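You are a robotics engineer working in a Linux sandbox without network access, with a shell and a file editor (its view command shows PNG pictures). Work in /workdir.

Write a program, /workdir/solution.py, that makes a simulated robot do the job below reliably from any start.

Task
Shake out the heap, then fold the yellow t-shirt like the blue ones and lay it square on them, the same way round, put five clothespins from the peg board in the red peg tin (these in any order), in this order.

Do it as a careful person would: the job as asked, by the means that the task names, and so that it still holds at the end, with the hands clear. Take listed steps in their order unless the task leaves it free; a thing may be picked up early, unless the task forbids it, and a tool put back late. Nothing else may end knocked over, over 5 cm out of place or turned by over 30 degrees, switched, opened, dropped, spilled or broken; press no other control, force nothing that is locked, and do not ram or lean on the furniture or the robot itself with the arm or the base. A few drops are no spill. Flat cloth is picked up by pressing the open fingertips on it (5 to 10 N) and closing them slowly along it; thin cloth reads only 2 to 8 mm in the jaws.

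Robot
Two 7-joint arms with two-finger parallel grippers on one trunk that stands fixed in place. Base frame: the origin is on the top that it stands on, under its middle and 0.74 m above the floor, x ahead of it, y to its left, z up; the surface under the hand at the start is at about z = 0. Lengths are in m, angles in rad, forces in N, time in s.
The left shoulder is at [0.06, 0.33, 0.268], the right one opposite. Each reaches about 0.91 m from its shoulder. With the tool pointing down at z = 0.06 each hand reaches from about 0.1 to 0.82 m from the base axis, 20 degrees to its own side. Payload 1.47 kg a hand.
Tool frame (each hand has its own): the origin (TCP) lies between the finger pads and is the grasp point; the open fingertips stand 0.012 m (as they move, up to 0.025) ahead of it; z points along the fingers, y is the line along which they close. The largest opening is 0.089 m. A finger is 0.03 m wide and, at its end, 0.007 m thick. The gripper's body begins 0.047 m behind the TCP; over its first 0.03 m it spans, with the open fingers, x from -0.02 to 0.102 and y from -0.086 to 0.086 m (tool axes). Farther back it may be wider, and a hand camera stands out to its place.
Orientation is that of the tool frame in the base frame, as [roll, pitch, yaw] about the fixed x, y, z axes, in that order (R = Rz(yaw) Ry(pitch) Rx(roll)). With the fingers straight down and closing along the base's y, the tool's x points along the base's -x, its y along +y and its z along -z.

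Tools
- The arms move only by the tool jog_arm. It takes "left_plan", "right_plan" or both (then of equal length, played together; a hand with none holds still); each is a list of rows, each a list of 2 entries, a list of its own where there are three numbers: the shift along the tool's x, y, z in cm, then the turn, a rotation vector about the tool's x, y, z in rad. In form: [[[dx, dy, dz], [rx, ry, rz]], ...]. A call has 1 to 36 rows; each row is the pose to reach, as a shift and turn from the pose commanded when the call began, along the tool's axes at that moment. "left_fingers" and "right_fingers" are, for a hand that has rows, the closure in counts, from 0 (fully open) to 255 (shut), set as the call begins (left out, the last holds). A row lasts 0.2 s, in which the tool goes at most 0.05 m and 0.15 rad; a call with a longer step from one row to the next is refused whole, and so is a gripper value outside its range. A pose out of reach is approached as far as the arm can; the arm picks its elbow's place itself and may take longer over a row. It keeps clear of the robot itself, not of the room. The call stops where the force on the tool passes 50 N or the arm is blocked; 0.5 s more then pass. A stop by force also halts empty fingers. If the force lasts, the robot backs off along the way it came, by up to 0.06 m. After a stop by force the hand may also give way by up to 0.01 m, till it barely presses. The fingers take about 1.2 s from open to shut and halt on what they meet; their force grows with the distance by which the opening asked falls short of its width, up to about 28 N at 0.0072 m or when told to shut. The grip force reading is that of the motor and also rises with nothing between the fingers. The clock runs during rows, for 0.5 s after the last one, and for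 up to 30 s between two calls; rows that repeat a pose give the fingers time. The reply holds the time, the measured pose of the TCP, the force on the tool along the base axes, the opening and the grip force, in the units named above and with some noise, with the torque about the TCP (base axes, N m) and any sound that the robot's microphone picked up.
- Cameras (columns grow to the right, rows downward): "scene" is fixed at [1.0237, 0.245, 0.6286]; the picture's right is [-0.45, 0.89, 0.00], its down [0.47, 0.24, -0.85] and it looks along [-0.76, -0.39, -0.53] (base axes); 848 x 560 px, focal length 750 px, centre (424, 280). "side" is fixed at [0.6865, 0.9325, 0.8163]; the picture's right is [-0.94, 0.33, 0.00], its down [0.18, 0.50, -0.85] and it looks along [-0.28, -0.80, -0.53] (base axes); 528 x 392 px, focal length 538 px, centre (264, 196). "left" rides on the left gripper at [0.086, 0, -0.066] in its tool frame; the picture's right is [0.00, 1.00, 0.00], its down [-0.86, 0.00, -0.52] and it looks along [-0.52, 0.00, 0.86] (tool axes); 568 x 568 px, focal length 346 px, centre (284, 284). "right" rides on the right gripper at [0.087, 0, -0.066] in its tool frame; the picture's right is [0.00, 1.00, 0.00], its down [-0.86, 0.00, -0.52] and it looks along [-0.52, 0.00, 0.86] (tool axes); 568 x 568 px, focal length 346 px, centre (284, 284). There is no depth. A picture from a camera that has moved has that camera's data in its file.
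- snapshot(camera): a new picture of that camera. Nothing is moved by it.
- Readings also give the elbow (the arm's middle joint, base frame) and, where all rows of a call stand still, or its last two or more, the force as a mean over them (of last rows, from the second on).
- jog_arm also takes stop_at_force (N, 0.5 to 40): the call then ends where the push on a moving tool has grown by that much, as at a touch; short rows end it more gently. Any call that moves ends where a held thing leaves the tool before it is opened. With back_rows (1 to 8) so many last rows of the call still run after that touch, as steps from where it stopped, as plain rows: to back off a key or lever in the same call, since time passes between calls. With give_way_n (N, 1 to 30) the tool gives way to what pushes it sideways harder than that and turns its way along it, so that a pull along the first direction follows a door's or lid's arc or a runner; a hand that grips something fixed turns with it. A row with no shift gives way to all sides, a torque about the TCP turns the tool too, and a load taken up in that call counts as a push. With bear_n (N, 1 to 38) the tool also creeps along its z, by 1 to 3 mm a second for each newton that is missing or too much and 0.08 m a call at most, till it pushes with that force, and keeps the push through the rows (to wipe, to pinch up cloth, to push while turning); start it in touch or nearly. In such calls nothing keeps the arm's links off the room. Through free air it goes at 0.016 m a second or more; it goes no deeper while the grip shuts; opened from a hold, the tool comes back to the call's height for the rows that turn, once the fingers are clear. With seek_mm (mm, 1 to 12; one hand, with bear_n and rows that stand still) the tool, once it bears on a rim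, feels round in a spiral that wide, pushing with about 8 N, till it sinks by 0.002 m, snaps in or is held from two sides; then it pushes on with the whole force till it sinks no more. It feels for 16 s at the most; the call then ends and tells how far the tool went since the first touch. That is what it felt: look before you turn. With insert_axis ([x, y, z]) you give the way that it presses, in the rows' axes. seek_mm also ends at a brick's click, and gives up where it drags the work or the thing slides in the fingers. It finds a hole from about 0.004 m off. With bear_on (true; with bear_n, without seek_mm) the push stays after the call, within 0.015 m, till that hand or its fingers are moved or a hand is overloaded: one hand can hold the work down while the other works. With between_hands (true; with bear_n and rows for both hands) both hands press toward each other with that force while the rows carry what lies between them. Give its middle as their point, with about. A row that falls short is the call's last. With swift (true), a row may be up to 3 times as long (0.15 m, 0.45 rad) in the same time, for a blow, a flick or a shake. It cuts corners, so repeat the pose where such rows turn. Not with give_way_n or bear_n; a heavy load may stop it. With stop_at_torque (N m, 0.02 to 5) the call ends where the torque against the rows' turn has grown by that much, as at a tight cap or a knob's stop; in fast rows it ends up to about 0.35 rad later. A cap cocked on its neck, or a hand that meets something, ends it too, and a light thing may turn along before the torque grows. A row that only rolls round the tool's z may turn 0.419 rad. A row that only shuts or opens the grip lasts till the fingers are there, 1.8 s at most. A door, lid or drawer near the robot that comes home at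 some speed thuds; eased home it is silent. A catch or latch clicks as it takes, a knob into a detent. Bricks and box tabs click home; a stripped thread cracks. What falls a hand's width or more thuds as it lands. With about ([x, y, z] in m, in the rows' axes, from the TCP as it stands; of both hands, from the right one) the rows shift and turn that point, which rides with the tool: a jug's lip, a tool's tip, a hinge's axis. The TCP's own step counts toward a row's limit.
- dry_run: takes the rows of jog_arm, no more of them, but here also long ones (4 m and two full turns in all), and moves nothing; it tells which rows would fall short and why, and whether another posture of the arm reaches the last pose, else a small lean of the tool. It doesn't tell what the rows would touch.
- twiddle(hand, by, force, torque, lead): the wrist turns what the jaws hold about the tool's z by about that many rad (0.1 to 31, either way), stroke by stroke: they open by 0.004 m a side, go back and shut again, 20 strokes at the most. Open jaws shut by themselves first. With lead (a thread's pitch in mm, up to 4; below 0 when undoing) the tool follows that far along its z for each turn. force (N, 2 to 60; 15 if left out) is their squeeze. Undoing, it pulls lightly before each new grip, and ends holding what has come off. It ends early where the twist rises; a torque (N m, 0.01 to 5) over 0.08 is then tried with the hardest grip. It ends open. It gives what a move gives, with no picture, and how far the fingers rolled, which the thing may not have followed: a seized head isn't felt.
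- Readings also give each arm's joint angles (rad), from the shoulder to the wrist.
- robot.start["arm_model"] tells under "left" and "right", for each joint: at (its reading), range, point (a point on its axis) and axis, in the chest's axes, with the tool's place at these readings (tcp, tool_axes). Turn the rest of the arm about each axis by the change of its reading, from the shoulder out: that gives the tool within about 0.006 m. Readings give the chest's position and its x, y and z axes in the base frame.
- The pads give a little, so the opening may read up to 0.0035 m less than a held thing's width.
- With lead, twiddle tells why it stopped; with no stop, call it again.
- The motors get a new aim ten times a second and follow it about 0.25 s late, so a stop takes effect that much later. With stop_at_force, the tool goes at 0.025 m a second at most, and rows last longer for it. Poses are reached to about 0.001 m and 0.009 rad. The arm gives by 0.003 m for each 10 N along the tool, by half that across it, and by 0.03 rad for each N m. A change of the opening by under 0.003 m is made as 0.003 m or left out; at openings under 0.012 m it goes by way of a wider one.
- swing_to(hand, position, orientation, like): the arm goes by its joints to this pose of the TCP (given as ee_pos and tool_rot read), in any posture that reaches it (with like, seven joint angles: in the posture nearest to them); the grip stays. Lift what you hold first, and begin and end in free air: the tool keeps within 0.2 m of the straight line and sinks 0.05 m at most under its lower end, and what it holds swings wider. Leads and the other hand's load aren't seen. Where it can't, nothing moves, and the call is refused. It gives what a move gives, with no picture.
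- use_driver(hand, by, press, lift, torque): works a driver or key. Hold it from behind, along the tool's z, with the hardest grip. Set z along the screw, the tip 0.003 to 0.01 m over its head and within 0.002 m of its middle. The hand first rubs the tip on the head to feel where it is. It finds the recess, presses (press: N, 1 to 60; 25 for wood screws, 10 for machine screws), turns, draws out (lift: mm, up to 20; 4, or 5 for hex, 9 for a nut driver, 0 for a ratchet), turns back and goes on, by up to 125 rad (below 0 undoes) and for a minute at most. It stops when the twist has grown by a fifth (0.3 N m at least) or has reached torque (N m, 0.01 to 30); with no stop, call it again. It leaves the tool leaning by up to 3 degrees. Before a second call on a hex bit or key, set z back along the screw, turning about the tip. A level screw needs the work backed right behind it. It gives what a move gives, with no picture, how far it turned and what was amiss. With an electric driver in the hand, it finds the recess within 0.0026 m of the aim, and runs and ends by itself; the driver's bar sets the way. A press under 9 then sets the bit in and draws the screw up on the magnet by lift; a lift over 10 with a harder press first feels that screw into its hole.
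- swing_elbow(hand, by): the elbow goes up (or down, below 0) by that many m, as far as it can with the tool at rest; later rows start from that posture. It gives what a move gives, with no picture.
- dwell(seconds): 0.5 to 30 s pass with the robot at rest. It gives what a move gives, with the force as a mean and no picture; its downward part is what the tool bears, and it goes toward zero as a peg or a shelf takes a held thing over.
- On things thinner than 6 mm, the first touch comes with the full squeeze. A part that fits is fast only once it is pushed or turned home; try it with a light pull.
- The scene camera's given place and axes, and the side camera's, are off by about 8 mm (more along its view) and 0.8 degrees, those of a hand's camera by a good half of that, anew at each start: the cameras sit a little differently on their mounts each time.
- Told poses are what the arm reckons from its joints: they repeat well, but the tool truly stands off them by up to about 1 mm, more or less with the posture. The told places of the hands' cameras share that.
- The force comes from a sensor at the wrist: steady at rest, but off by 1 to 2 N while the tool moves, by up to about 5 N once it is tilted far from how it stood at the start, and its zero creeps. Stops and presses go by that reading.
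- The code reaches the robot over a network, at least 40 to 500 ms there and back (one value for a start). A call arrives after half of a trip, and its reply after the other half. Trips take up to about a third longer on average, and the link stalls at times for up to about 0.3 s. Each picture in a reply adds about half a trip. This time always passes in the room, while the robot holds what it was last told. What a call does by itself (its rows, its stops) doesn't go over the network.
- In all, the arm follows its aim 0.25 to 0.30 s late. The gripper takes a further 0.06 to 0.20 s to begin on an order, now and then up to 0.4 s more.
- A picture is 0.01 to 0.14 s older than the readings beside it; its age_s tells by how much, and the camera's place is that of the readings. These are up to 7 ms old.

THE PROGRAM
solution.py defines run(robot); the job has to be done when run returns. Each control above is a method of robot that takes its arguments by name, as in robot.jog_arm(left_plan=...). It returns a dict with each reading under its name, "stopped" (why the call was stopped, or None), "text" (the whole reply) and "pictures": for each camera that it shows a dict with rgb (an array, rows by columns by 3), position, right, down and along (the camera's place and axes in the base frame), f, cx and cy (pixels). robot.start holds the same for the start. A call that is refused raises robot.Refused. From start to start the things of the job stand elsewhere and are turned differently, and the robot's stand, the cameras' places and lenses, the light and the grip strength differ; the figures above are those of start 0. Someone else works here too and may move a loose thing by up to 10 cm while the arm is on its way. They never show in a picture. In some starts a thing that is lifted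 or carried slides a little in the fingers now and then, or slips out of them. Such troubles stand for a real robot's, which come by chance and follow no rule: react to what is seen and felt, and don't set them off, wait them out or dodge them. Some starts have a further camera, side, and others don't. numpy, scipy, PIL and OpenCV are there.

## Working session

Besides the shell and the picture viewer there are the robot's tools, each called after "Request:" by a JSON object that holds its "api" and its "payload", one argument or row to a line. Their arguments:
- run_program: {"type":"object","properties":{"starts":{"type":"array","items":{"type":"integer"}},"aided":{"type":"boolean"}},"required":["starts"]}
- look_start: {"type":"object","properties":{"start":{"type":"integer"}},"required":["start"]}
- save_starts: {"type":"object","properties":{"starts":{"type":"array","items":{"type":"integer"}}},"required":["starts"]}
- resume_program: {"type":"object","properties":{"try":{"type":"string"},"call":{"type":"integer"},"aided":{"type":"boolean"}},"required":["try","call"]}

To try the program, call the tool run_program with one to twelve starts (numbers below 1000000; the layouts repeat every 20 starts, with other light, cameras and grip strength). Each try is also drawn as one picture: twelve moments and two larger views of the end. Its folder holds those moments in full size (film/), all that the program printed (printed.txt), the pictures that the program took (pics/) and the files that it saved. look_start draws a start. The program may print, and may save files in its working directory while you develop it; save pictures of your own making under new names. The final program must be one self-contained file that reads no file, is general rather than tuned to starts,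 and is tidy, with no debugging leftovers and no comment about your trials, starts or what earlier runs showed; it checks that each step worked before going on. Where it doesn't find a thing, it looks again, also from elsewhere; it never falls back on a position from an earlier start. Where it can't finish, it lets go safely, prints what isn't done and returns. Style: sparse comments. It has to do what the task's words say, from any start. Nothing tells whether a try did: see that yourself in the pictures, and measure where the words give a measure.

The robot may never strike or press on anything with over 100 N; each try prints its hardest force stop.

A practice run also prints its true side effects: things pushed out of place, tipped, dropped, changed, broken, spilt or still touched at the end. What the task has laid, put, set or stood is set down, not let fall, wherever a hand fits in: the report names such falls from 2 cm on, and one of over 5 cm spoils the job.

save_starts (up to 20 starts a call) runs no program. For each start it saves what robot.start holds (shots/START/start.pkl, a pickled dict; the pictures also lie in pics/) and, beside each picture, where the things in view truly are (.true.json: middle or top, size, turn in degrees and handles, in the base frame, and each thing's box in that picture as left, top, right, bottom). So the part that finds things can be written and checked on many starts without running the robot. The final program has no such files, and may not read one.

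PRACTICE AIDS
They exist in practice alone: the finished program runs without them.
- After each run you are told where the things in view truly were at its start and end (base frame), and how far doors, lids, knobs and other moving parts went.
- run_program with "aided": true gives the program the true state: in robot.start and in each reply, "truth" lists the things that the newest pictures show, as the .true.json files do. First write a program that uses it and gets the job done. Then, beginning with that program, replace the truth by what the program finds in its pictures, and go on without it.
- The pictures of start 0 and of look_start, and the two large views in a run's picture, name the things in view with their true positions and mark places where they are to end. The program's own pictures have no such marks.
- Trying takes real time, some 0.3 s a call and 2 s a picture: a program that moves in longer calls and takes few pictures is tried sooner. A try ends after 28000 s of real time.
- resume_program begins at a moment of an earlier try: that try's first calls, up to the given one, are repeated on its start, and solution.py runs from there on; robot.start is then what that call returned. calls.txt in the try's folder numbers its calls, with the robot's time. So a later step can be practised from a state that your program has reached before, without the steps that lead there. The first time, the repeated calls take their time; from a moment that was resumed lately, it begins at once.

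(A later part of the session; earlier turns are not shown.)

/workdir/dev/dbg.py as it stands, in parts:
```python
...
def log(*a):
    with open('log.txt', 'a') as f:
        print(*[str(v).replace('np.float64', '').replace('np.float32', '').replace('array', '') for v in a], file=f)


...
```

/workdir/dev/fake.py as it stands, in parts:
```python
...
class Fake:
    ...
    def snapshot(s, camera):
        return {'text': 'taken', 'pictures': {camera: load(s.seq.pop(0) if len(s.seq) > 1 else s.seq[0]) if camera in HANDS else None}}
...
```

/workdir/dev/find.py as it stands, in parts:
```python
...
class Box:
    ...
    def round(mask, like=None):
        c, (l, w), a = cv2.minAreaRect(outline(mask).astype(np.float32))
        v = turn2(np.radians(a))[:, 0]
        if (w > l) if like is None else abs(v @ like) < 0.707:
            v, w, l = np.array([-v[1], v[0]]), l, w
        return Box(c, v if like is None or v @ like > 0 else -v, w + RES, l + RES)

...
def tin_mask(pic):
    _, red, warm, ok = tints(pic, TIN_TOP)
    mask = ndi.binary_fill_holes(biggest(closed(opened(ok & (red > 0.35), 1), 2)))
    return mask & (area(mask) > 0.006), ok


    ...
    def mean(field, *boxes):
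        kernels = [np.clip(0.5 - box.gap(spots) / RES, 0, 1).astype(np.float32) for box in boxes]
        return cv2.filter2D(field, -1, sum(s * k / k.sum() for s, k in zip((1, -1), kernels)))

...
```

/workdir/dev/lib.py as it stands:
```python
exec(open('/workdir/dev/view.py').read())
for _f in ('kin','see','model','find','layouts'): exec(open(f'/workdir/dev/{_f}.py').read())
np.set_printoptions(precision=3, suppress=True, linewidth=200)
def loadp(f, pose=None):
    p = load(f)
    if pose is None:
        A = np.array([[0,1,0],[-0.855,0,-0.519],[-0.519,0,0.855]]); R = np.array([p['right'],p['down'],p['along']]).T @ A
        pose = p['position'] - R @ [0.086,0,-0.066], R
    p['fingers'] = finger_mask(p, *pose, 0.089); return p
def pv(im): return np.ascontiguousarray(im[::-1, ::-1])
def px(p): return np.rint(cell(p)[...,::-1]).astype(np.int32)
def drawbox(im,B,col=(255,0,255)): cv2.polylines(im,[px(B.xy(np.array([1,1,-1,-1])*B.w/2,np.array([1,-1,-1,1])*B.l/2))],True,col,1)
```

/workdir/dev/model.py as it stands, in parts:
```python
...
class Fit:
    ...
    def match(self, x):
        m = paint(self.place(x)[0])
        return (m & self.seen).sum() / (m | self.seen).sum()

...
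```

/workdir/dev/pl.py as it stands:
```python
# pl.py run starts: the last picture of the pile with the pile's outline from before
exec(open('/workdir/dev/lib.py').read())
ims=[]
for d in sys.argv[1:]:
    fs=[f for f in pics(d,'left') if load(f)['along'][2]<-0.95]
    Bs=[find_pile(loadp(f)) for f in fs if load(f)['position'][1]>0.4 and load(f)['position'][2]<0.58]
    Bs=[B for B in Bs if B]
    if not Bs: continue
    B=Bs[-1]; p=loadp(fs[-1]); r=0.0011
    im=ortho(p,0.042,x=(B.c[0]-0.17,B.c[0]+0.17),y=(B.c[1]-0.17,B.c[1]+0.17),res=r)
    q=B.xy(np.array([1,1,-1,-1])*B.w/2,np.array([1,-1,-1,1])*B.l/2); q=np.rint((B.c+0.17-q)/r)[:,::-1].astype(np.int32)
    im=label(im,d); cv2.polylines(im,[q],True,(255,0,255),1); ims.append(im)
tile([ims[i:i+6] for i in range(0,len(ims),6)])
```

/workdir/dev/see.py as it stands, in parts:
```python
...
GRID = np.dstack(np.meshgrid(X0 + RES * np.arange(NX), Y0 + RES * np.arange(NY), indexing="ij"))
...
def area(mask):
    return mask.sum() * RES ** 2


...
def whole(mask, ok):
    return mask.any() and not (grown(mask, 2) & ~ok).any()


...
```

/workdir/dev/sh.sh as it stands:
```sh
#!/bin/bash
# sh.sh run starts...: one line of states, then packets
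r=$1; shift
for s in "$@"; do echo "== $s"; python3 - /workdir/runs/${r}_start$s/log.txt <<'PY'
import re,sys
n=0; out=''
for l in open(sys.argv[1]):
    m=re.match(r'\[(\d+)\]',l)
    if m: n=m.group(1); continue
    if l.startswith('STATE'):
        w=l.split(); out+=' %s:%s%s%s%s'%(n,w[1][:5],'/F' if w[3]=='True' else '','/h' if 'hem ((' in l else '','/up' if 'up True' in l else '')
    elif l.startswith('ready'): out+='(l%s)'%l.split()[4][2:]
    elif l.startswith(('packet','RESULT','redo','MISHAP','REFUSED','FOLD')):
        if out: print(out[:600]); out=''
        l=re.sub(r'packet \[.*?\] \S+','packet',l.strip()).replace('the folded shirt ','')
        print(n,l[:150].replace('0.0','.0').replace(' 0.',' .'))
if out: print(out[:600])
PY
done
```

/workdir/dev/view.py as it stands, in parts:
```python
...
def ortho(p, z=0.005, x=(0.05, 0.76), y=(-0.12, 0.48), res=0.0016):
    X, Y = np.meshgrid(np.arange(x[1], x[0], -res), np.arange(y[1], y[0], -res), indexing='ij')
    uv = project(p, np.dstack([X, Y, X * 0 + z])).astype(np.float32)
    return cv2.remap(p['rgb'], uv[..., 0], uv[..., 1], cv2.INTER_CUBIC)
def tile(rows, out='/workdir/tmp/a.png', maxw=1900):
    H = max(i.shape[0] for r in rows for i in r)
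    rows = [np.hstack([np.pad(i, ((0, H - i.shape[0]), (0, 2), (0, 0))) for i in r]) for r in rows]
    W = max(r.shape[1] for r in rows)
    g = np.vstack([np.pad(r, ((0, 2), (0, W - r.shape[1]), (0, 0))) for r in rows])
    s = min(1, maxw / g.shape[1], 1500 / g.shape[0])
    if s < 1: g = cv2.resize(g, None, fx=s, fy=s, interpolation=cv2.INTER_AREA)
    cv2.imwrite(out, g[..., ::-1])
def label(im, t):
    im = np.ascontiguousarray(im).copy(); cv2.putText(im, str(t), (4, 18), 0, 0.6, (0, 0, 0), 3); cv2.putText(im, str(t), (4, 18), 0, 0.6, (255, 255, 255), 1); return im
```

```bash
cd /workdir/dev; ./sh.sh 031 117 118 119 120 122 | uniq | cut -c1-420; python3 pl.py 031_start117 031_start118 031_start119 031_start120 031_start122
```

```text
== 117
 11:None 22:tip/up 39:ends/up 55:sleev/h 72:cross/h 88:hem/F/h(l42) 99:stret/F/h(l405) 114:hem/F/h(l412) 125:stret/F/h(l407) 139:hem/F/h(l413) 150:stret/F/h(l406)
150 FOLD 0
199 packet size .183 .209 outer .189 .219 fill .936 out .01 motif .0042 [.011 .043] creases .087
199 redo is not smooth
 202:None/up 213:tip 224:tip/up 242:ends/up 256:sleev/h/up 272:hem/F/h(l431) 283:stret/F/h(l403)
283 FOLD 0
331 packet size .194 .215 outer .202 .222 fill .955 out .005 motif .0041 [.004 .044] creases .064
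343 packet size .193 .217 outer .2 .227 fill .954 out .007 motif .0041 [.004 .046] creases .081
355 packet size .207 .217 outer .217 .226 fill .948 out .008 motif .0041 [.001 .05 ] creases .05
355 RESULT off [ .004 -.002] turn 3.0 edges [ .023 -.008  .011  .002] blue .0 has not the size of the blue ones
355 redo does not lie square on the pile
 358:None/up 371:tip/up 382:tip 401:ends 417:sleev/h 432:hem/F/h(l426) 443:stret/F/h(l392) 458:hem/F/h(l421) 469:stret/F/h(l396)
469 FOLD .001
518 packet size .182 .219 outer .19 .23 fill .948 out .012 motif .004 [-.002  .035] creases .057
530 packet size .184 .219 outer .19 .231 fill .951 out .012 motif .0039 [-.002  .037] creases .087
542 packet size .188 .221 outer .195 .231 fill .947 out .009 motif .004 [-.005  .041] creases .049
542 RESULT off [-.008  .003] turn -1.5 edges [-.006  .001  .013  .004] blue .0 None
== 118
 13:None 24:tip 35:tip 53:ends/h 73:hem/F 92:sleev/h 111:hem/F/h(l434) 126:hem/F/h(l426) 141:hem/F/h(l428) 152:stret/F/h(l41)
152 FOLD 0
203 packet size .194 .215 outer .201 .228 fill .939 out .011 motif .0043 [.008 .044] creases .042
215 packet size .196 .214 outer .202 .228 fill .943 out .012 motif .0042 [.006 .043] creases .079
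227 packet size .195 .215 outer .206 .228 fill .95 out .01 motif .0043 [-.004  .049] creases .072
227 RESULT off [.01  .004] turn 3.5 edges [ .017 -.005  .002  .002] blue .0 None
== 119
 13:None 24:tip 39:ends 50:tip 65:sleev/up 76:tip 92:ends 108:sleev/h 124:cross/h 141:hem/F/h(l435) 153:stret/F/h(l41)
153 FOLD 0
202 packet size .189 .22 outer .199 .229 fill .947 out .011 motif .004 [-.002  .041] creases .034
214 packet size .189 .219 outer .201 .228 fill .95 out .01 motif .004 [-.002  .04 ] creases .047
226 packet size .206 .217 outer .219 .226 fill .946 out .011 motif .0042 [-.013  .049] creases .066
226 RESULT off [.003 .002] turn 1.0 edges [ .022 -.004  .006 -0.   ] blue .0 has not the size of the blue ones
226 redo does not lie square on the pile
 231:None/up 244:tip 255:tip/up 272:ends/up 289:sleev/h 305:cross/h 319:hem/F/h(l424) 331:stret/F/h(l4)
331 FOLD 0
380 packet size .192 .209 outer .204 .218 fill .942 out .007 motif .0038 [-.009  .029] creases .071
391 packet size .197 .208 outer .21 .215 fill .934 out .009 motif .0037 [-.016  .03 ] creases .083
403 packet size .199 .209 outer .21 .215 fill .935 out .009 motif .0038 [-.016  .031] creases .088
415 packet size .213 .216 outer .219 .222 fill .936 out .008 motif .0041 [-.024  .042] creases .088
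415 RESULT off [ .008 -0.   ] turn 3.0 edges [ .021 -.007  .006 -0.   ] blue .0 has not the size of the blue ones
415 redo does not lie square on the pile
 420:None/up 433:tip/up 444:tip 462:ends 473:tip/up 488:ends 505:sleev/h 521:hem/F/h(l438) 533:stret/F/h(l396) 548:hem/F/h(l433) 559:stret/F/h(l419)
559 FOLD .001
609 packet size .186 .221 outer .193 .234 fill .941 out .013 motif .0037 [-.004  .042] creases .042
621 packet size .185 .221 outer .193 .232 fill .945 out .012 motif .0039 [-.002  .042] creases .056
633 packet size .193 .222 outer .199 .23 fill .953 out .007 motif .0041 [-.013  .049] creases .036
633 RESULT off [.012 .003] turn 2.5 edges [ .016  .001 -.009  .004] blue .0 None
== 120
 13:None 24:tip 35:tip 51:ends/up 67:sleev/h 82:cross/h 96:hem/F/h(l425) 107:stret/F/h(l413)
107 FOLD 0
149 MISHAP the pinch caught no cloth
165 packet size .192 .227 outer .201 .237 fill .931 out .007 motif .004 [-.003  .034] creases .077
165 redo is not square
 168:None/up 179:tip 190:tip/up 210:sleev/h/up 227:hem 245:sleev/h
251 MISHAP a move fell short
 258:None 269:tip 280:tip 297:ends/up 312:sleev/h 327:cross/h 341:hem/F/h(l421) 352:stret/F/h(l409)
352 FOLD 0
400 packet size .182 .219 outer .19 .232 fill .95 out .011 motif .0033 [-.016  .034] creases .064
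400 redo does not show its chest in the middle
 403:None/up 414:tip 425:tip 441:ends 452:tip/up 469:ends/up 485:sleev/h 501:cross/h 516:hem/F/h(l42) 528:stret/F/h(l412)
528 FOLD .001
579 packet size .196 .227 outer .203 .235 fill .922 out .006 motif .0039 [-.005  .031] creases .089
579 redo is not square
 582:None/up 593:tip 604:tip 620:ends 639:sleev/h 657:hem/F/h(l437) 671:stret/F/h(l411)
671 FOLD .002
720 packet size .184 .223 outer .192 .234 fill .935 out .008 motif .0041 [.003 .041] creases .061
734 packet size .184 .223 outer .192 .234 fill .944 out .009 motif .0039 [.002 .041] creases .085
747 packet size .18 .218 outer .187 .226 fill .953 out .007 motif .004 [-.01   .049] creases .049
747 RESULT off [-.004 -.004] turn -5.5 edges [-.003 -.006  .013  .007] blue .0 None
== 122
 13:None 24:tip/up 39:ends/h 55:cross/h 71:hem/F/h(l426) 82:stret/F/h(l417)
82 FOLD 0
131 packet size .195 .222 outer .208 .232 fill .942 out .01 motif .0041 [.006 .042] creases .034
144 packet size .195 .22 outer .21 .229 fill .942 out .011 motif .004 [.006 .044] creases .056
156 packet size .194 .219 outer .212 .227 fill .958 out .013 motif .0042 [-.005  .051] creases .034
156 RESULT off [-.001  .005] turn 1.5 edges [ .014  .     .006 -.003] blue .0 has not the size of the blue ones
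156 redo has not the size of the blue ones
 161:None/up 174:tip/up 185:tip 204:ends 222:sleev/h 238:hem/F/h(l437) 249:stret/F/h(l394) 263:hem/F/h(l425) 274:stret/F/h(l42)
274 FOLD 0
316 MISHAP the pinch caught no cloth
334 packet size .176 .219 outer .183 .228 fill .913 out .007 motif .0042 [.006 .049] creases .134
334 redo is not square
 337:None/up 348:tip 359:tip/up 378:ends/up 396:sleev/h 411:cross/h 426:hem/F/h(l422) 438:stret/F/h(l416)
438 FOLD .001
486 packet size .196 .229 outer .204 .239 fill .927 out .008 motif .004 [.013 .036] creases .061
486 redo is not square
 489:None/up 500:tip 511:tip/up 529:ends/up 547:sleev/h 563:cross/h 577:hem/F/h(l421) 589:stret/F/h(l421)
589 FOLD .002
637 packet size .198 .215 outer .203 .228 fill .931 out .011 motif .004 [.01  .049] creases .05
649 packet size .198 .216 outer .201 .23 fill .938 out .011 motif .004 [.01 .05] creases .061
661 packet size .203 .215 outer .208 .227 fill .942 out .008 motif .0042 [.003 .054] creases .056
661 RESULT off [ .004 -.002] turn 1.5 edges [ .011 -.008  .005  .004] blue .0 None
```

View /workdir/tmp/a.png

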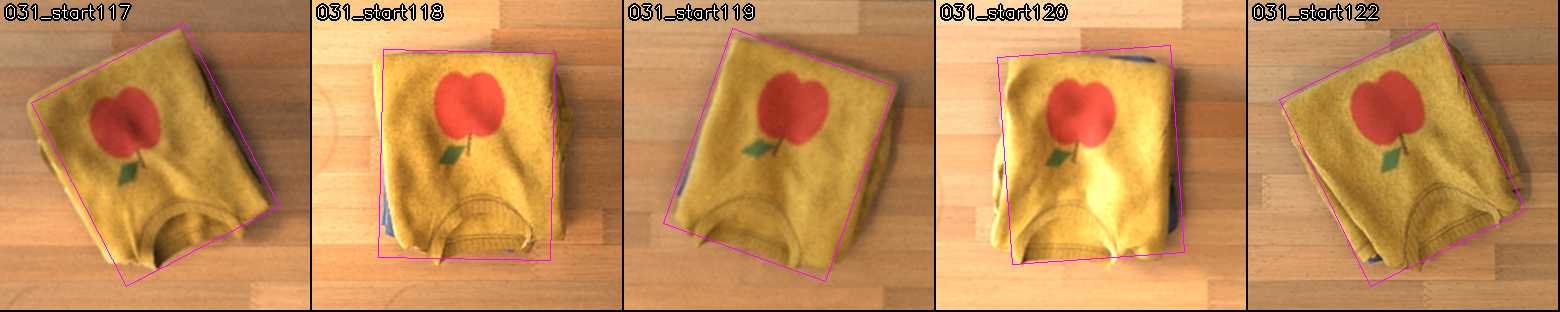

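```bash
cd /workdir/dev; awk '/^\[227\]/,/^\[259\]/' ../runs/031_start120/log.txt | cut -c1-250; N=5 S=310 R=0.17 python3 at.py 031_start117@199 031_start120@165 031_start120@400 031_start120@579 031_start122@334 031_start122@486 031_start117@355 031_start119@226 031_start119@415 031_start122@156; cat at.py
```

```text
[227] snapshot real=2372 t=None camera=left
flatfit 0.71
STATE hem flat False score 0.85 area 0.104 hem None corners [([0.32 , 0.478]), ([0.48, 0.03]), None, None] len 0.478 up False 
pinch [('left', ([0.321, 0.463]), (0.04), 0, (0.02)), ('right', ([0.473, 0.044]), (0.49), 0, (0.01))]
[228] jog_arm real=2375 t=494.5 swift=True left_plan=8 left_fingers=125 right_plan=8 right_fingers=125
      l p=[0.3206, 0.4629, 0.0817] o=0.0452 F=[0.7, 0.6, 0.2] q=[0.59, -0.707, -1.171, 2.787, -0.869, 0.894, 0.202] ez=0.5041
      r p=[0.4725, 0.0441, 0.0815] o=0.0449 F=[-0.5, -0.2, 0.5] q=[1.199, 0.531, -0.524, 1.845, 0.34, 0.864, 0.021] ez=0.498
[229] jog_arm real=2379 t=496.0 left_plan=2 right_plan=2
      l p=[0.321, 0.4631, 0.0325] o=0.0452 F=[0.4, 0.4, 0.2] q=[0.777, -0.524, -1.442, 2.805, -0.958, 0.649, 0.243] ez=0.5251
      r p=[0.4734, 0.0437, 0.0308] o=0.0449 F=[0.0, 0.4, -0.1] q=[1.161, 0.621, -0.469, 1.861, 0.396, 0.756, -0.016] ez=0.479
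[230] jog_arm real=2387 t=497.5 bear_n=7.35 left_plan=3 right_plan=3
      l p=[0.3212, 0.4632, 0.0258] o=0.0452 F=[-0.4, 0.5, 3.9] q=[0.824, -0.496, -1.497, 2.803, -0.967, 0.613, 0.246] ez=0.5281
      r p=[0.4738, 0.045, 0.0257] o=0.0456 F=[-1.8, -0.3, 6.1] q=[1.15, 0.632, -0.457, 1.859, 0.407, 0.742, -0.024] ez=0.4768
[231] jog_arm real=2397 t=499.0 bear_n=7.35 left_plan=3 right_plan=3
      l p=[0.3213, 0.4632, 0.0254] o=0.0456 F=[-0.2, -0.1, 7.0] q=[0.826, -0.497, -1.503, 2.803, -0.965, 0.611, 0.241] ez=0.5269
      r p=[0.4738, 0.0447, 0.0257] o=0.0456 F=[-1.4, 0.3, 6.4] q=[1.15, 0.63, -0.457, 1.862, 0.408, 0.738, -0.026] ez=0.4768
[232] jog_arm real=2417 t=501.6 bear_n=7.35 left_plan=4 left_fingers=255 right_plan=4 right_fingers=255
      l p=[0.3234, 0.4403, 0.027] o=0.0044 F=[-0.9, 0.7, 9.6] q=[0.833, -0.485, -1.44, 2.833, -0.951, 0.6, 0.305] ez=0.5301
      r p=[0.464, 0.0645, 0.0272] o=0.0031 F=[0.3, -1.2, 7.6] q=[1.178, 0.642, -0.45, 1.836, 0.4, 0.747, 0.023] ez=0.4741
[233] jog_arm real=2439 t=504.7 swift=True left_plan=11 right_plan=11
      l p=[0.4483, 0.3631, 0.5619] o=0.0037 F=[0.5, 0.6, -0.3] q=[0.873, -0.035, -0.916, 1.052, -0.031, 2.058, -0.058] ez=0.562
      r p=[0.4445, -0.0244, 0.5629] o=0.0031 F=[-1.0, 1.0, 0.5] q=[1.281, 0.094, -0.688, 1.037, 0.077, 1.738, 0.625] ez=0.5559
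[234] jog_arm real=2448 t=506.3 left_plan=3 right_plan=3
      l p=[0.4486, 0.3744, 0.5658] o=0.0037 F=[0.6, 0.2, -0.3] q=[0.824, 0.021, -0.963, 0.995, 0.019, 2.089, -0.127] ez=0.5599
      r p=[0.4448, -0.0386, 0.5674] o=0.0031 F=[-0.4, 0.8, 0.0] q=[1.279, 0.061, -0.684, 1.056, 0.051, 1.742, 0.62] ez=0.558
[235] jog_arm real=2455 t=507.8 left_plan=3 right_plan=3
      l p=[0.4481, 0.385, 0.5659] o=0.0037 F=[0.6, -0.1, -0.4] q=[0.803, 0.026, -0.976, 0.991, 0.026, 2.089, -0.159] ez=0.5601
      r p=[0.4454, -0.0485, 0.5667] o=0.0031 F=[-0.1, 1.0, -0.4] q=[1.237, 0.11, -0.705, 0.984, 0.093, 1.819, 0.576] ez=0.5549
[236] jog_arm real=2464 t=509.4 left_plan=3 right_plan=3
      l p=[0.4481, 0.3958, 0.5657] o=0.0041 F=[0.6, -1.3, -0.3] q=[0.773, 0.038, -0.993, 0.984, 0.042, 2.091, -0.195] ez=0.56
      r p=[0.4457, -0.0593, 0.5667] o=0.0031 F=[-0.5, 2.6, -0.1] q=[1.236, 0.089, -0.703, 1.005, 0.077, 1.822, 0.572] ez=0.5559
stretched 0.453 1.75 slack 0.2 from 0.402
[237] jog_arm real=2472 t=510.5 left_plan=1 right_plan=1
      l p=[0.4483, 0.3941, 0.566] o=0.0041 F=[0.4, -0.9, -0.4] q=[0.775, 0.04, -0.991, 0.981, 0.044, 2.093, -0.192] ez=0.5598
      r p=[0.4455, -0.0572, 0.5671] o=0.0031 F=[-0.6, 1.6, -0.1] q=[1.234, 0.096, -0.703, 0.997, 0.082, 1.826, 0.572] ez=0.556
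[238] jog_arm real=2494 t=514.4 swift=True left_plan=8 right_plan=8
      l p=[0.448, 0.3949, 0.5665] o=0.0037 F=[0.5, -0.9, -0.2] q=[0.855, 0.045, -1.086, 0.979, 0.052, 2.094, -0.199] ez=0.5599
      r p=[0.4457, -0.0571, 0.5669] o=0.0031 F=[-0.4, 1.6, 0.0] q=[1.271, 0.099, -0.749, 0.995, 0.089, 1.826, 0.569] ez=0.556
site [0.25 0.27] -0.15 clear 0.029 score 0.022
[239] jog_arm real=2523 t=519.0 swift=True left_plan=18 right_plan=18
      l p=[0.2801, 0.493, 0.042] o=0.0037 F=[0.5, -0.9, -0.1] q=[0.337, -0.456, -1.155, 2.887, -0.796, 0.606, -0.229] ez=0.5401
      r p=[0.2167, 0.0464, 0.0411] o=0.0031 F=[0.3, 1.7, 0.2] q=[1.744, 0.185, -0.546, 2.471, 0.19, 0.52, 1.19] ez=0.5481
[240] jog_arm real=2534 t=520.8 left_plan=1 left_fingers=180 right_plan=1 right_fingers=180
      l p=[0.2801, 0.4935, 0.042] o=0.0255 F=[0.6, 0.5, 0.0] q=[0.337, -0.454, -1.155, 2.885, -0.796, 0.607, -0.229] ez=0.5409
      r p=[0.2172, 0.0471, 0.0405] o=0.0258 F=[-0.4, 0.0, 0.1] q=[1.742, 0.19, -0.546, 2.468, 0.192, 0.522, 1.189] ez=0.547
[241] jog_arm real=2541 t=522.5 left_plan=4 right_plan=4
      l p=[0.2861, 0.5295, 0.08] o=0.0255 F=[0.6, 0.7, -0.4] q=[0.293, -0.564, -1.112, 2.777, -0.749, 0.792, -0.321] ez=0.5279
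      r p=[0.2138, 0.0254, 0.0781] o=0.0258 F=[-0.3, 0.4, -0.2] q=[1.751, -0.003, -0.588, 2.532, -0.009, 0.613, 1.321] ez=0.561
[242] jog_arm real=2544 t=524.8 swift=True left_plan=7 left_fingers=0 right_plan=7 right_fingers=0
      l p=[0.3104, 0.1801, 0.499] o=0.0887 F=[0.7, 1.7, -1.4] q=[0.302, -0.887, 0.234, 2.112, -0.073, 1.414, 0.49] ez=0.4931
      r p=[0.4395, -0.3012, 0.3011] o=0.0887 F=[-0.3, 0.3, 0.3] q=[1.375, -0.726, -0.956, 2.128, -0.574, 1.501, 0.51] ez=0.5069
[243] snapshot real=2546 t=None camera=left
[244] jog_arm real=2548 t=527.2 swift=True left_plan=3 left_fingers=0 right_plan=3 right_fingers=0
      l p=[0.2715, 0.2565, 0.4988] o=0.0887 F=[0.7, 1.9, -1.0] q=[0.326, -1.087, 0.096, 2.192, -0.115, 1.522, 0.368] ez=0.4511
      r p=[0.4393, -0.3007, 0.3012] o=0.0887 F=[-0.1, 0.3, 0.5] q=[1.375, -0.724, -0.955, 2.128, -0.574, 1.501, 0.508] ez=0.5069
[245] snapshot real=2549 t=None camera=left
flatfit 0.718
STATE sleeves flat False score 0.97 area 0.105 hem (([0.552, 0.384]), ([0.5  , 0.078])) corners [([0.21 , 0.028]), ([0.268, 0.514]), ([0.5  , 0.078]), ([0.552, 0.384])] len 0.494 up False 
pinch [('left', ([0.544, 0.367]), (-1.74), 0, (-0.01)), ('right', ([0.498, 0.097]), (1.4), 0, (-0.07))]
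[246] jog_arm real=2554 t=532.2 swift=True left_plan=9 left_fingers=125 right_plan=9 right_fingers=125
      l p=[0.5439, 0.3679, 0.0821] o=0.0459 F=[0.8, 0.5, 0.3] q=[0.684, 0.372, -0.789, 2.15, 0.382, 0.763, -2.091] ez=0.5279
      r p=[0.4981, 0.0952, 0.0808] o=0.0452 F=[-0.6, -0.1, 0.2] q=[3.056, -1.363, -1.628, 1.491, -1.358, 1.539, -0.009] ez=0.325
[247] jog_arm real=2558 t=533.7 left_plan=2 right_plan=2
      l p=[0.5441, 0.3678, 0.0314] o=0.0459 F=[0.6, 0.4, -0.1] q=[0.597, 0.483, -0.679, 2.159, 0.499, 0.658, -2.168] ez=0.5079
      r p=[0.4984, 0.0951, 0.0314] o=0.0452 F=[-0.4, 0.4, 0.6] q=[3.053, -1.419, -1.696, 1.513, -1.414, 1.459, 0.003] ez=0.3059
[248] jog_arm real=2565 t=535.2 bear_n=7.25 left_plan=3 right_plan=3
      l p=[0.5444, 0.3679, 0.0261] o=0.0462 F=[0.2, 0.2, 6.0] q=[0.586, 0.497, -0.665, 2.157, 0.51, 0.649, -2.175] ez=0.5061
      r p=[0.4983, 0.095, 0.0255] o=0.0456 F=[-0.4, -0.1, 4.6] q=[3.053, -1.428, -1.703, 1.515, -1.419, 1.447, 0.003] ez=0.303
[249] jog_arm real=2573 t=536.7 bear_n=7.25 left_plan=3 right_plan=3
      l p=[0.5445, 0.3678, 0.026] o=0.0462 F=[0.1, 0.5, 6.8] q=[0.586, 0.497, -0.665, 2.155, 0.508, 0.649, -2.173] ez=0.5061
      r p=[0.4982, 0.0959, 0.0251] o=0.0459 F=[-0.7, -0.1, 6.3] q=[3.053, -1.429, -1.703, 1.511, -1.417, 1.445, 0.002] ez=0.302
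[250] jog_arm real=2586 t=539.0 bear_n=7.25 left_plan=4 left_fingers=255 right_plan=4 right_fingers=255
      l p=[0.5239, 0.3714, 0.0272] o=0.0031 F=[0.1, 0.6, 9.7] q=[0.607, 0.438, -0.682, 2.241, 0.489, 0.606, -2.175] ez=0.5161
      r p=[0.4771, 0.1002, 0.027] o=0.0044 F=[-0.1, 0.6, 9.7] q=[3.044, -1.417, -1.702, 1.576, -1.415, 1.438, 0.061] ez=0.3061
[251] jog_arm real=2601 t=540.9 swift=True left_plan=11 right_plan=11
      l p=[0.4921, 0.3417, 0.3179] o=0.0031 F=[0.6, 0.3, -0.2] q=[0.836, -0.23, -0.773, 1.953, -0.162, 1.36, -1.569] ez=0.5622
      r p=[0.4686, 0.0843, 0.2711] o=0.0037 F=[-0.1, 0.3, 0.2] q=[3.065, -0.97, -1.566, 1.36, -0.983, 1.7, -0.127] ez=0.434
      right hand out of reach, approached as far as the arm can: row 5 (row 5: joint 1 at its end (1 is at the shoulder); short by 0.046 m and 0.017 rad)
MISHAP a move fell short
[252] jog_arm real=2619 t=543.6 left_plan=5 right_plan=5
      l p=[0.4922, 0.3417, 0.1212] o=0.0031 F=[0.5, 0.5, 0.1] q=[0.801, 0.047, -0.831, 2.337, 0.054, 0.773, -1.749] ez=0.559
      r p=[0.4685, 0.0846, 0.12] o=0.0037 F=[-0.4, 0.4, 0.3] q=[2.997, -1.127, -1.716, 1.623, -1.131, 1.422, -0.038] ez=0.3869
[253] jog_arm real=2631 t=545.1 left_plan=1 left_fingers=168 right_plan=1 right_fingers=168
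      l p=[0.4921, 0.3418, 0.121] o=0.0299 F=[0.6, 0.5, 0.0] q=[0.801, 0.049, -0.831, 2.337, 0.054, 0.773, -1.749] ez=0.559
      r p=[0.4685, 0.0846, 0.12] o=0.0309 F=[-0.4, 0.3, 0.1] q=[2.997, -1.127, -1.716, 1.623, -1.131, 1.422, -0.038] ez=0.3869
[254] jog_arm real=2637 t=546.2 left_plan=1 right_plan=1
      l p=[0.4919, 0.3414, 0.1605] o=0.0299 F=[0.7, 0.3, 0.1] q=[0.801, -0.058, -0.822, 2.292, -0.052, 0.888, -1.669] ez=0.563
      r p=[0.4692, 0.0843, 0.1601] o=0.0309 F=[0.2, 0.1, -0.1] q=[2.995, -1.096, -1.653, 1.58, -1.098, 1.496, -0.054] ez=0.3978
[255] swing_to real=2642 t=550.6 hand=right
      r p=[0.4403, -0.3002, 0.2998] o=0.0309 F=[-0.3, 0.5, 0.3] q=[0.073, -0.333, 0.003, 2.171, 0.003, 1.3, -0.024] ez=0.562
[256] swing_to real=2646 t=554.4 hand=left
      l p=[0.3105, 0.1798, 0.4991] o=0.0299 F=[0.8, 1.3, -1.1] q=[0.717, -0.834, 0.068, 2.098, -0.326, 1.473, 0.744] ez=0.504
[257] jog_arm real=2649 t=557.0 swift=True left_plan=3 left_fingers=0 right_plan=3 right_fingers=0
      l p=[0.3107, 0.1796, 0.4988] o=0.0887 F=[0.9, 1.5, -1.2] q=[0.723, -0.834, 0.065, 2.1, -0.326, 1.471, 0.735] ez=0.5041
      r p=[0.4396, -0.2997, 0.3002] o=0.0887 F=[0.0, 0.6, 0.3] q=[0.075, -0.328, 0.005, 2.162, 0.0, 1.312, -0.021] ez=0.562
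[258] snapshot real=2651 t=None camera=left
flatfit 0.278
STATE None flat False score 0.55 area 0.039 hem False corners [None, None, None, None] len 0.43 up False 
pinch [('left', ([0.422, 0.09 ]), (-1.16), 0, (0.03))]
[259] jog_arm real=2655 t=561.1 swift=True left_plan=7 left_fingers=125
# at.py run_start@call ...: plan views of the left picture taken at that call
exec(open('/workdir/dev/lib.py').read())
import re
ims=[]
for a in sys.argv[1:]:
    d,n=a.split('@'); d='/workdir/runs/'+d
    fs=sorted(glob.glob(d+'/pics/*_left.png')); k=0
    for l in open(d+'/log.txt'):
        m=re.match(r'\[(\d+)\] snapshot.*camera=left',l)
        if m:
            if int(m.group(1))>int(n): break
            k+=1
    p=loadp(fs[k]); m=Cloth(p).centre; r=float(os.environ.get('R',0.3))
    ims.append(label(ortho(p,0.004,x=(m[0]-r,m[0]+r),y=(m[1]-r,m[1]+r),res=2*r/int(os.environ.get('S',400))),a))
n=int(os.environ.get('N',4))
tile([ims[i:i+n] for i in range(0,len(ims),n)])
```

View /workdir/tmp/a.png

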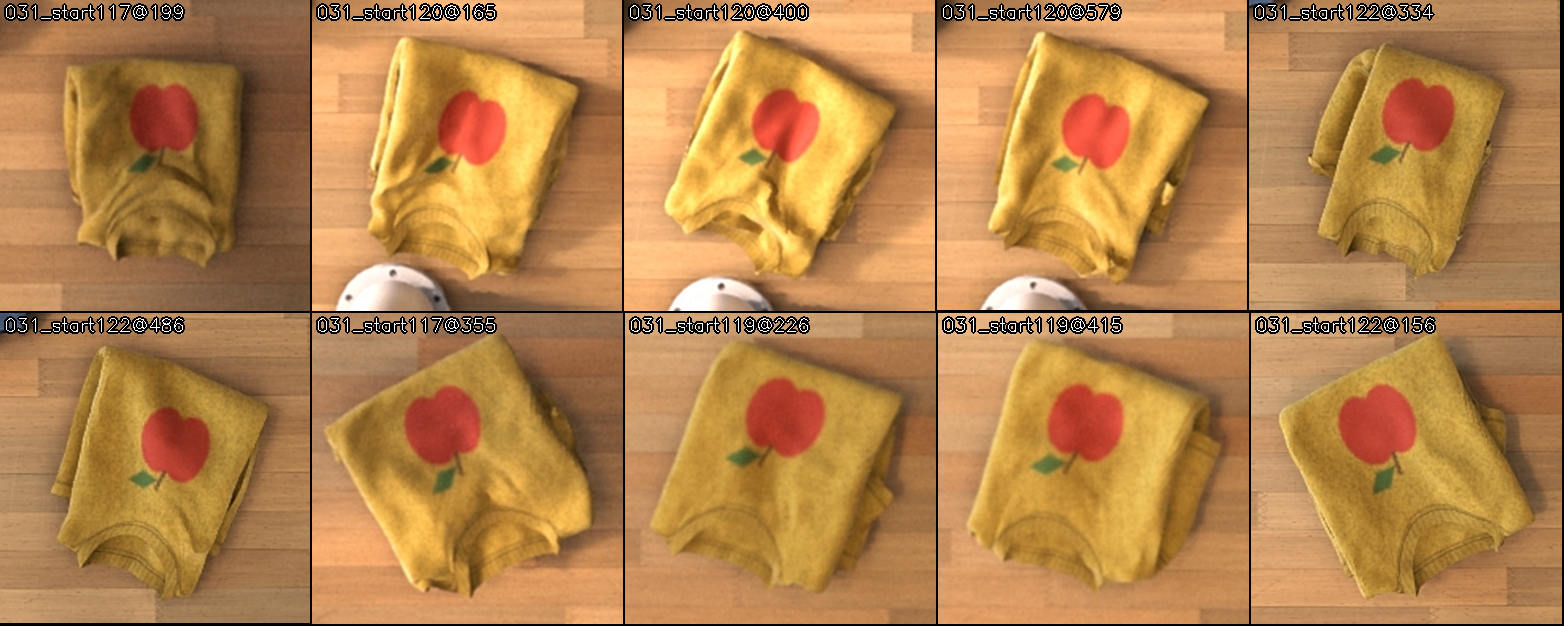

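```bash
cd /workdir/dev; cat > tin.py <<'EOF'
exec(open('/workdir/dev/lib.py').read())
import re
d='/workdir/runs/'+sys.argv[1]
for cam in ('left','right'):
    fs=sorted(glob.glob(d+f'/pics/*_{cam}.png'))[1:]
    ns=[int(m.group(1)) for m in (re.match(r'\[(\d+)\] snapshot.*camera=%s'%cam,l) for l in open(d+'/log.txt')) if m]
    last=None
    for n,f in zip(ns,fs):
        p=loadp(f); m,ok=tin_mask(p)
        if m.any():
            c=GRID[m].mean(0); print(cam,n,c.round(3),round(area(m),4),whole(m,ok))
EOF
python3 tin.py 031_start120 | head -90; grep -n "peg tin" ../runs/031_start120/log.txt
```

```text
left 5 [ 0.245 -0.091] 0.0184 True
left 13 [ 0.252 -0.112] 0.0067 False
left 24 [ 0.252 -0.108] 0.0066 False
left 35 [ 0.252 -0.112] 0.0065 False
left 96 [ 0.25  -0.112] 0.0066 False
left 125 [ 0.251 -0.113] 0.0065 False
left 134 [ 0.252 -0.112] 0.007 False
left 153 [ 0.251 -0.111] 0.0075 False
left 165 [ 0.256 -0.114] 0.0064 False
left 179 [ 0.252 -0.113] 0.0067 False
left 190 [ 0.254 -0.11 ] 0.0066 False
left 210 [ 0.253 -0.09 ] 0.0134 False
left 225 [ 0.25  -0.113] 0.0069 False
left 227 [ 0.256 -0.097] 0.0124 False
left 245 [ 0.257 -0.097] 0.0116 False
left 258 [ 0.251 -0.111] 0.0064 False
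left 280 [ 0.25  -0.112] 0.0062 False
right 755 [ 0.205 -0.114] 0.0118 False
right 757 [ 0.194 -0.133] 0.0148 True
right 761 [ 0.307 -0.152] 0.0063 False
right 767 [ 0.184 -0.109] 0.0086 True
right 772 [ 0.193 -0.133] 0.0148 True
right 781 [ 0.192 -0.105] 0.0075 False
right 786 [ 0.193 -0.132] 0.0148 True
right 794 [ 0.189 -0.108] 0.0076 False
right 799 [ 0.193 -0.132] 0.0148 True
right 807 [ 0.179 -0.108] 0.0065 False
right 812 [ 0.193 -0.132] 0.0148 True
right 820 [ 0.184 -0.107] 0.0062 False
right 825 [ 0.193 -0.132] 0.0148 True
2132:peg tin [ 0.19  -0.133] 91.7 0.107 0.145 
2166:peg tin [ 0.189 -0.133] 91.7 0.107 0.145 
2194:peg tin [ 0.189 -0.133] 91.5 0.107 0.145 
2222:peg tin [ 0.189 -0.133] 91.7 0.107 0.146 
2250:peg tin [ 0.189 -0.133] 91.6 0.107 0.146 
2278:peg tin [ 0.189 -0.132] 91.9 0.107 0.145 
```

```bash
cd /workdir/dev; cat > tin2.py <<'EOF'
exec(open('/workdir/dev/lib.py').read())
import re
d='/workdir/runs/'+sys.argv[1]
fs=sorted(glob.glob(d+f'/pics/*_left.png'))[1:]
ns=[int(m.group(1)) for m in (re.match(r'\[(\d+)\] snapshot.*camera=left',l) for l in open(d+'/log.txt')) if m]
ims=[]
for n,f in zip(ns,fs):
    if int(sys.argv[2])<=n<=int(sys.argv[3]):
        ims.append(label(ortho(loadp(f),0.03,x=(0.08,0.7),y=(-0.25,0.45),res=0.0032),str(n)))
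tile([ims[i:i+7] for i in range(0,len(ims),7)])
EOF
python3 tin2.py 031_start120 258 500
```

```text
(no output)
```

View /workdir/tmp/a.png

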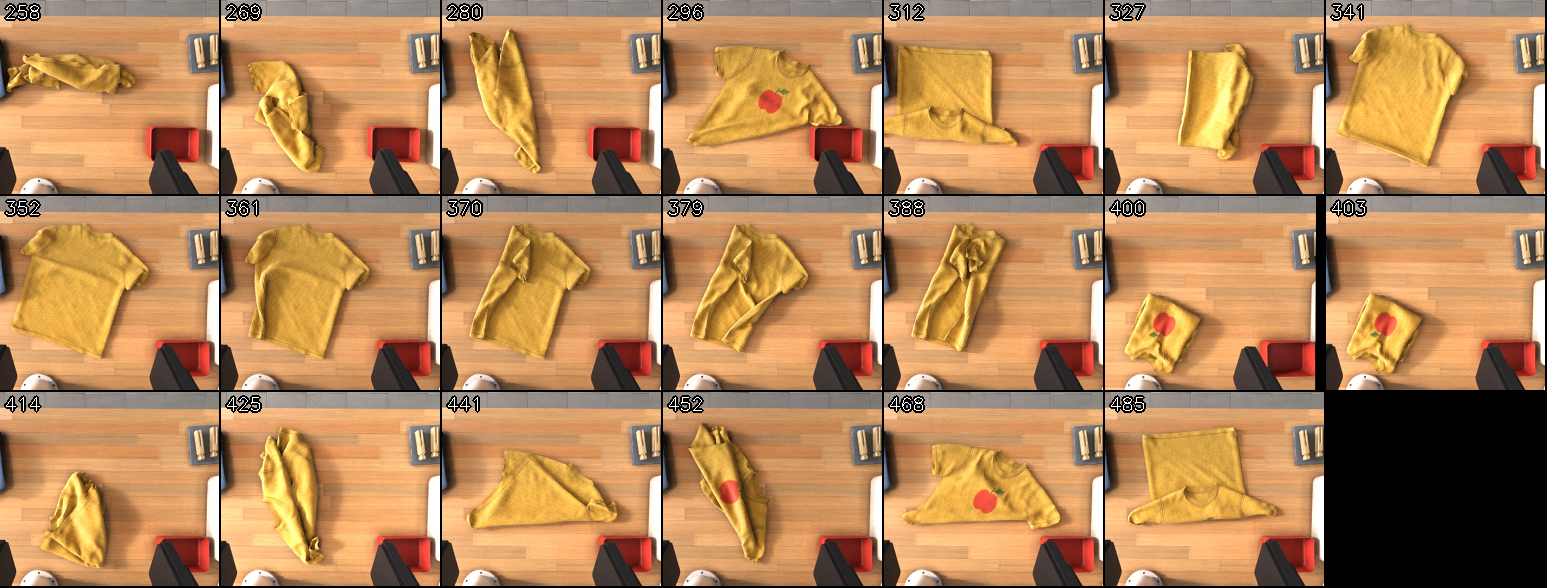

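```bash
cd /workdir/dev; awk '/^\[280\]/,/^\[313\]/' ../runs/031_start120/log.txt | cut -c1-220 | grep -v "^      l" | sed -n '1,5p;22,90p'; N=3 S=500 R=0.36 python3 at.py 031_start120@296 031_start120@297 031_start120@312
```

```text
[280] snapshot real=2881 t=None camera=left
flatfit 0.408
STATE tip flat False score 0.69 area 0.058 hem False corners [None, None, None, None] len 0.513 up False 
pinch [('left', ([0.594, 0.355]), (-0.93), 0, (0.05)), ('right', ([0.153, 0.157]), (1.78), 0, (0.02))]
[281] jog_arm real=2886 t=615.0 swift=True left_plan=9 left_fingers=125 right_plan=9 right_fingers=125
      r p=[0.4457, -0.0875, 0.5678] o=0.0027 F=[-1.0, 3.1, 0.5] q=[0.302, 0.068, 0.281, 0.986, -0.016, 1.883, -2.569] ez=0.5569
stretched 0.512 2.5 slack 0.2 from 0.439
[290] jog_arm real=2975 t=630.5 left_plan=1 right_plan=1
      r p=[0.4455, -0.0836, 0.5676] o=0.0027 F=[-0.8, 2.1, 0.3] q=[0.311, 0.079, 0.288, 0.976, -0.024, 1.887, -2.56] ez=0.5559
[291] jog_arm real=2997 t=635.0 swift=True left_plan=8 right_plan=8
      r p=[0.4464, -0.0837, 0.5673] o=0.0027 F=[-1.3, 2.1, 0.0] q=[0.309, 0.086, 0.29, 0.965, -0.026, 1.894, -2.566] ez=0.5558
site [0.32 0.12] 0.13 clear 0.021 score 0.018
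[292] jog_arm real=3022 t=639.8 swift=True left_plan=19 right_plan=19
      r p=[0.3522, -0.1283, 0.041] o=0.0027 F=[-0.6, 1.4, 0.4] q=[0.246, 0.017, 0.356, 2.663, -0.016, 0.461, -2.662] ez=0.5601
[293] jog_arm real=3031 t=641.3 left_plan=1 left_fingers=180 right_plan=1 right_fingers=180
      r p=[0.353, -0.1286, 0.0408] o=0.0255 F=[-0.3, 0.2, 0.1] q=[0.244, 0.021, 0.354, 2.662, -0.016, 0.463, -2.663] ez=0.5599
[294] jog_arm real=3039 t=643.2 left_plan=4 right_plan=4
      r p=[0.3574, -0.164, 0.0794] o=0.0255 F=[-0.6, 0.3, 0.4] q=[0.216, -0.159, 0.304, 2.693, 0.084, 0.602, -2.831] ez=0.5649
[295] jog_arm real=3043 t=646.3 swift=True left_plan=11 left_fingers=0 right_plan=11 right_fingers=0
      r p=[0.4412, -0.2988, 0.2996] o=0.0884 F=[-0.7, 0.4, 0.3] q=[-0.435, -0.363, 0.436, 2.161, 0.157, 1.319, -0.169] ez=0.5591
[296] snapshot real=3044 t=None camera=left
[297] swing_to real=3049 t=652.4 hand=left
flatfit 0.671
STATE ends flat False score 0.96 area 0.106 hem None corners [([0.556, 0.284]), ([ 0.312, -0.136]), ([0.25 , 0.386]), None] len 0.523 up True 
pinch [('left', ([0.545, 0.273]), (-0.81), 0, (0.03)), ('right', ([ 0.317, -0.121]), (0.17), 0.5, (0.15))]
[298] jog_arm real=3053 t=655.7 swift=True left_plan=8 left_fingers=125 right_plan=8 right_fingers=125
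      r p=[0.3165, -0.1202, 0.0817] o=0.0449 F=[-0.4, 0.2, 0.1] q=[-0.199, -0.298, 0.937, 2.709, 0.396, 0.653, 0.215] ez=0.5569
[299] jog_arm real=3057 t=657.3 left_plan=2 right_plan=2
      r p=[0.3174, -0.1199, 0.032] o=0.0456 F=[-0.3, 0.1, 0.0] q=[-0.384, -0.031, 1.082, 2.744, 0.073, 0.414, 0.45] ez=0.5619
[300] jog_arm real=3065 t=658.8 bear_n=6.95 left_plan=3 right_plan=3
      r p=[0.3177, -0.119, 0.0256] o=0.0456 F=[-1.6, 0.1, 5.7] q=[-0.4, 0.024, 1.073, 2.745, -0.047, 0.384, 0.536] ez=0.5601
[301] jog_arm real=3079 t=661.0 bear_n=6.95 left_plan=4 left_fingers=255 right_plan=4 right_fingers=255
      r p=[0.3165, -0.0994, 0.0272] o=0.0031 F=[-0.3, -1.6, 9.3] q=[-0.349, 0.075, 1.051, 2.707, -0.173, 0.396, 0.677] ez=0.5581
[302] jog_arm real=3099 t=664.3 swift=True left_plan=11 right_plan=11
      r p=[0.4458, -0.0368, 0.565] o=0.0031 F=[-1.0, 0.6, 0.3] q=[-0.133, 0.087, 0.871, 1.047, -0.087, 1.747, 0.202] ez=0.557
[303] jog_arm real=3109 t=665.9 left_plan=3 right_plan=3
      r p=[0.4447, -0.0461, 0.5675] o=0.0031 F=[-0.7, 0.7, 0.0] q=[-0.103, 0.131, 0.878, 0.979, -0.134, 1.82, 0.208] ez=0.554
[304] jog_arm real=3116 t=667.4 left_plan=3 right_plan=3
      r p=[0.4452, -0.0575, 0.5671] o=0.0031 F=[-0.6, 0.9, 0.1] q=[-0.143, 0.099, 0.862, 1.005, -0.098, 1.819, 0.171] ez=0.556
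[305] jog_arm real=3123 t=669.0 left_plan=3 right_plan=3
      r p=[0.4444, -0.0673, 0.567] o=0.0031 F=[-1.0, 2.7, 0.1] q=[-0.187, 0.052, 0.838, 1.051, -0.047, 1.801, 0.124] ez=0.559
stretched 0.47 2.2 slack 0.3 from 0.419
[306] jog_arm real=3129 t=670.1 left_plan=1 right_plan=1
      r p=[0.4448, -0.0647, 0.5679] o=0.0031 F=[-1.0, 2.2, 0.6] q=[-0.173, 0.066, 0.845, 1.037, -0.066, 1.806, 0.138] ez=0.558
[307] jog_arm real=3145 t=673.3 swift=True left_plan=8 right_plan=8
      r p=[0.4448, -0.0643, 0.5678] o=0.0031 F=[-1.0, 1.7, -0.2] q=[-0.239, 0.079, 0.934, 1.03, -0.089, 1.813, 0.148] ez=0.5579
site [0.26 0.26] -0.08 clear 0.027 score 0.024
[308] jog_arm real=3170 t=677.9 swift=True left_plan=18 right_plan=18
      r p=[0.2428, 0.0295, 0.0409] o=0.0031 F=[-0.2, 2.1, 0.6] q=[0.115, 0.257, 0.946, 2.484, -0.417, 0.541, 0.986] ez=0.544
[309] jog_arm real=3178 t=679.4 left_plan=1 left_fingers=180 right_plan=1 right_fingers=180
      r p=[0.2424, 0.0297, 0.0407] o=0.0265 F=[-0.6, -0.1, 0.4] q=[0.115, 0.257, 0.946, 2.484, -0.417, 0.539, 0.984] ez=0.5441
[310] jog_arm real=3186 t=681.1 left_plan=4 right_plan=4
      r p=[0.2404, 0.0075, 0.0787] o=0.0265 F=[-0.6, 0.5, 0.0] q=[-0.084, -0.052, 1.171, 2.555, 0.084, 0.604, 0.595] ez=0.5619
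[311] jog_arm real=3189 t=683.5 swift=True left_plan=7 left_fingers=0 right_plan=7 right_fingers=0
      r p=[0.4407, -0.3002, 0.2993] o=0.0887 F=[-0.5, 0.6, 0.5] q=[-0.283, -0.347, 0.309, 2.166, 0.108, 1.309, -0.119] ez=0.5609
[312] snapshot real=3191 t=None camera=left
flatfit 0.711
STATE sleeves flat False score 0.96 area 0.103 hem (([0.564, 0.41 ]), ([0.54 , 0.108])) corners [([0.234, 0.02 ]), ([0.274, 0.504]), ([0.54 , 0.108]), ([0.564, 0.41 ])] len 0.511 up False 
pinch [('left', ([0.557, 0.392]), (-1.65), 0, (-0.01)), ('right', ([0.536, 0.126]), (1.49), 0, (-0.06))]
[313] jog_arm real=3195 t=687.8 swift=True left_plan=8 left_fingers=125 right_plan=8 right_fingers=125
```

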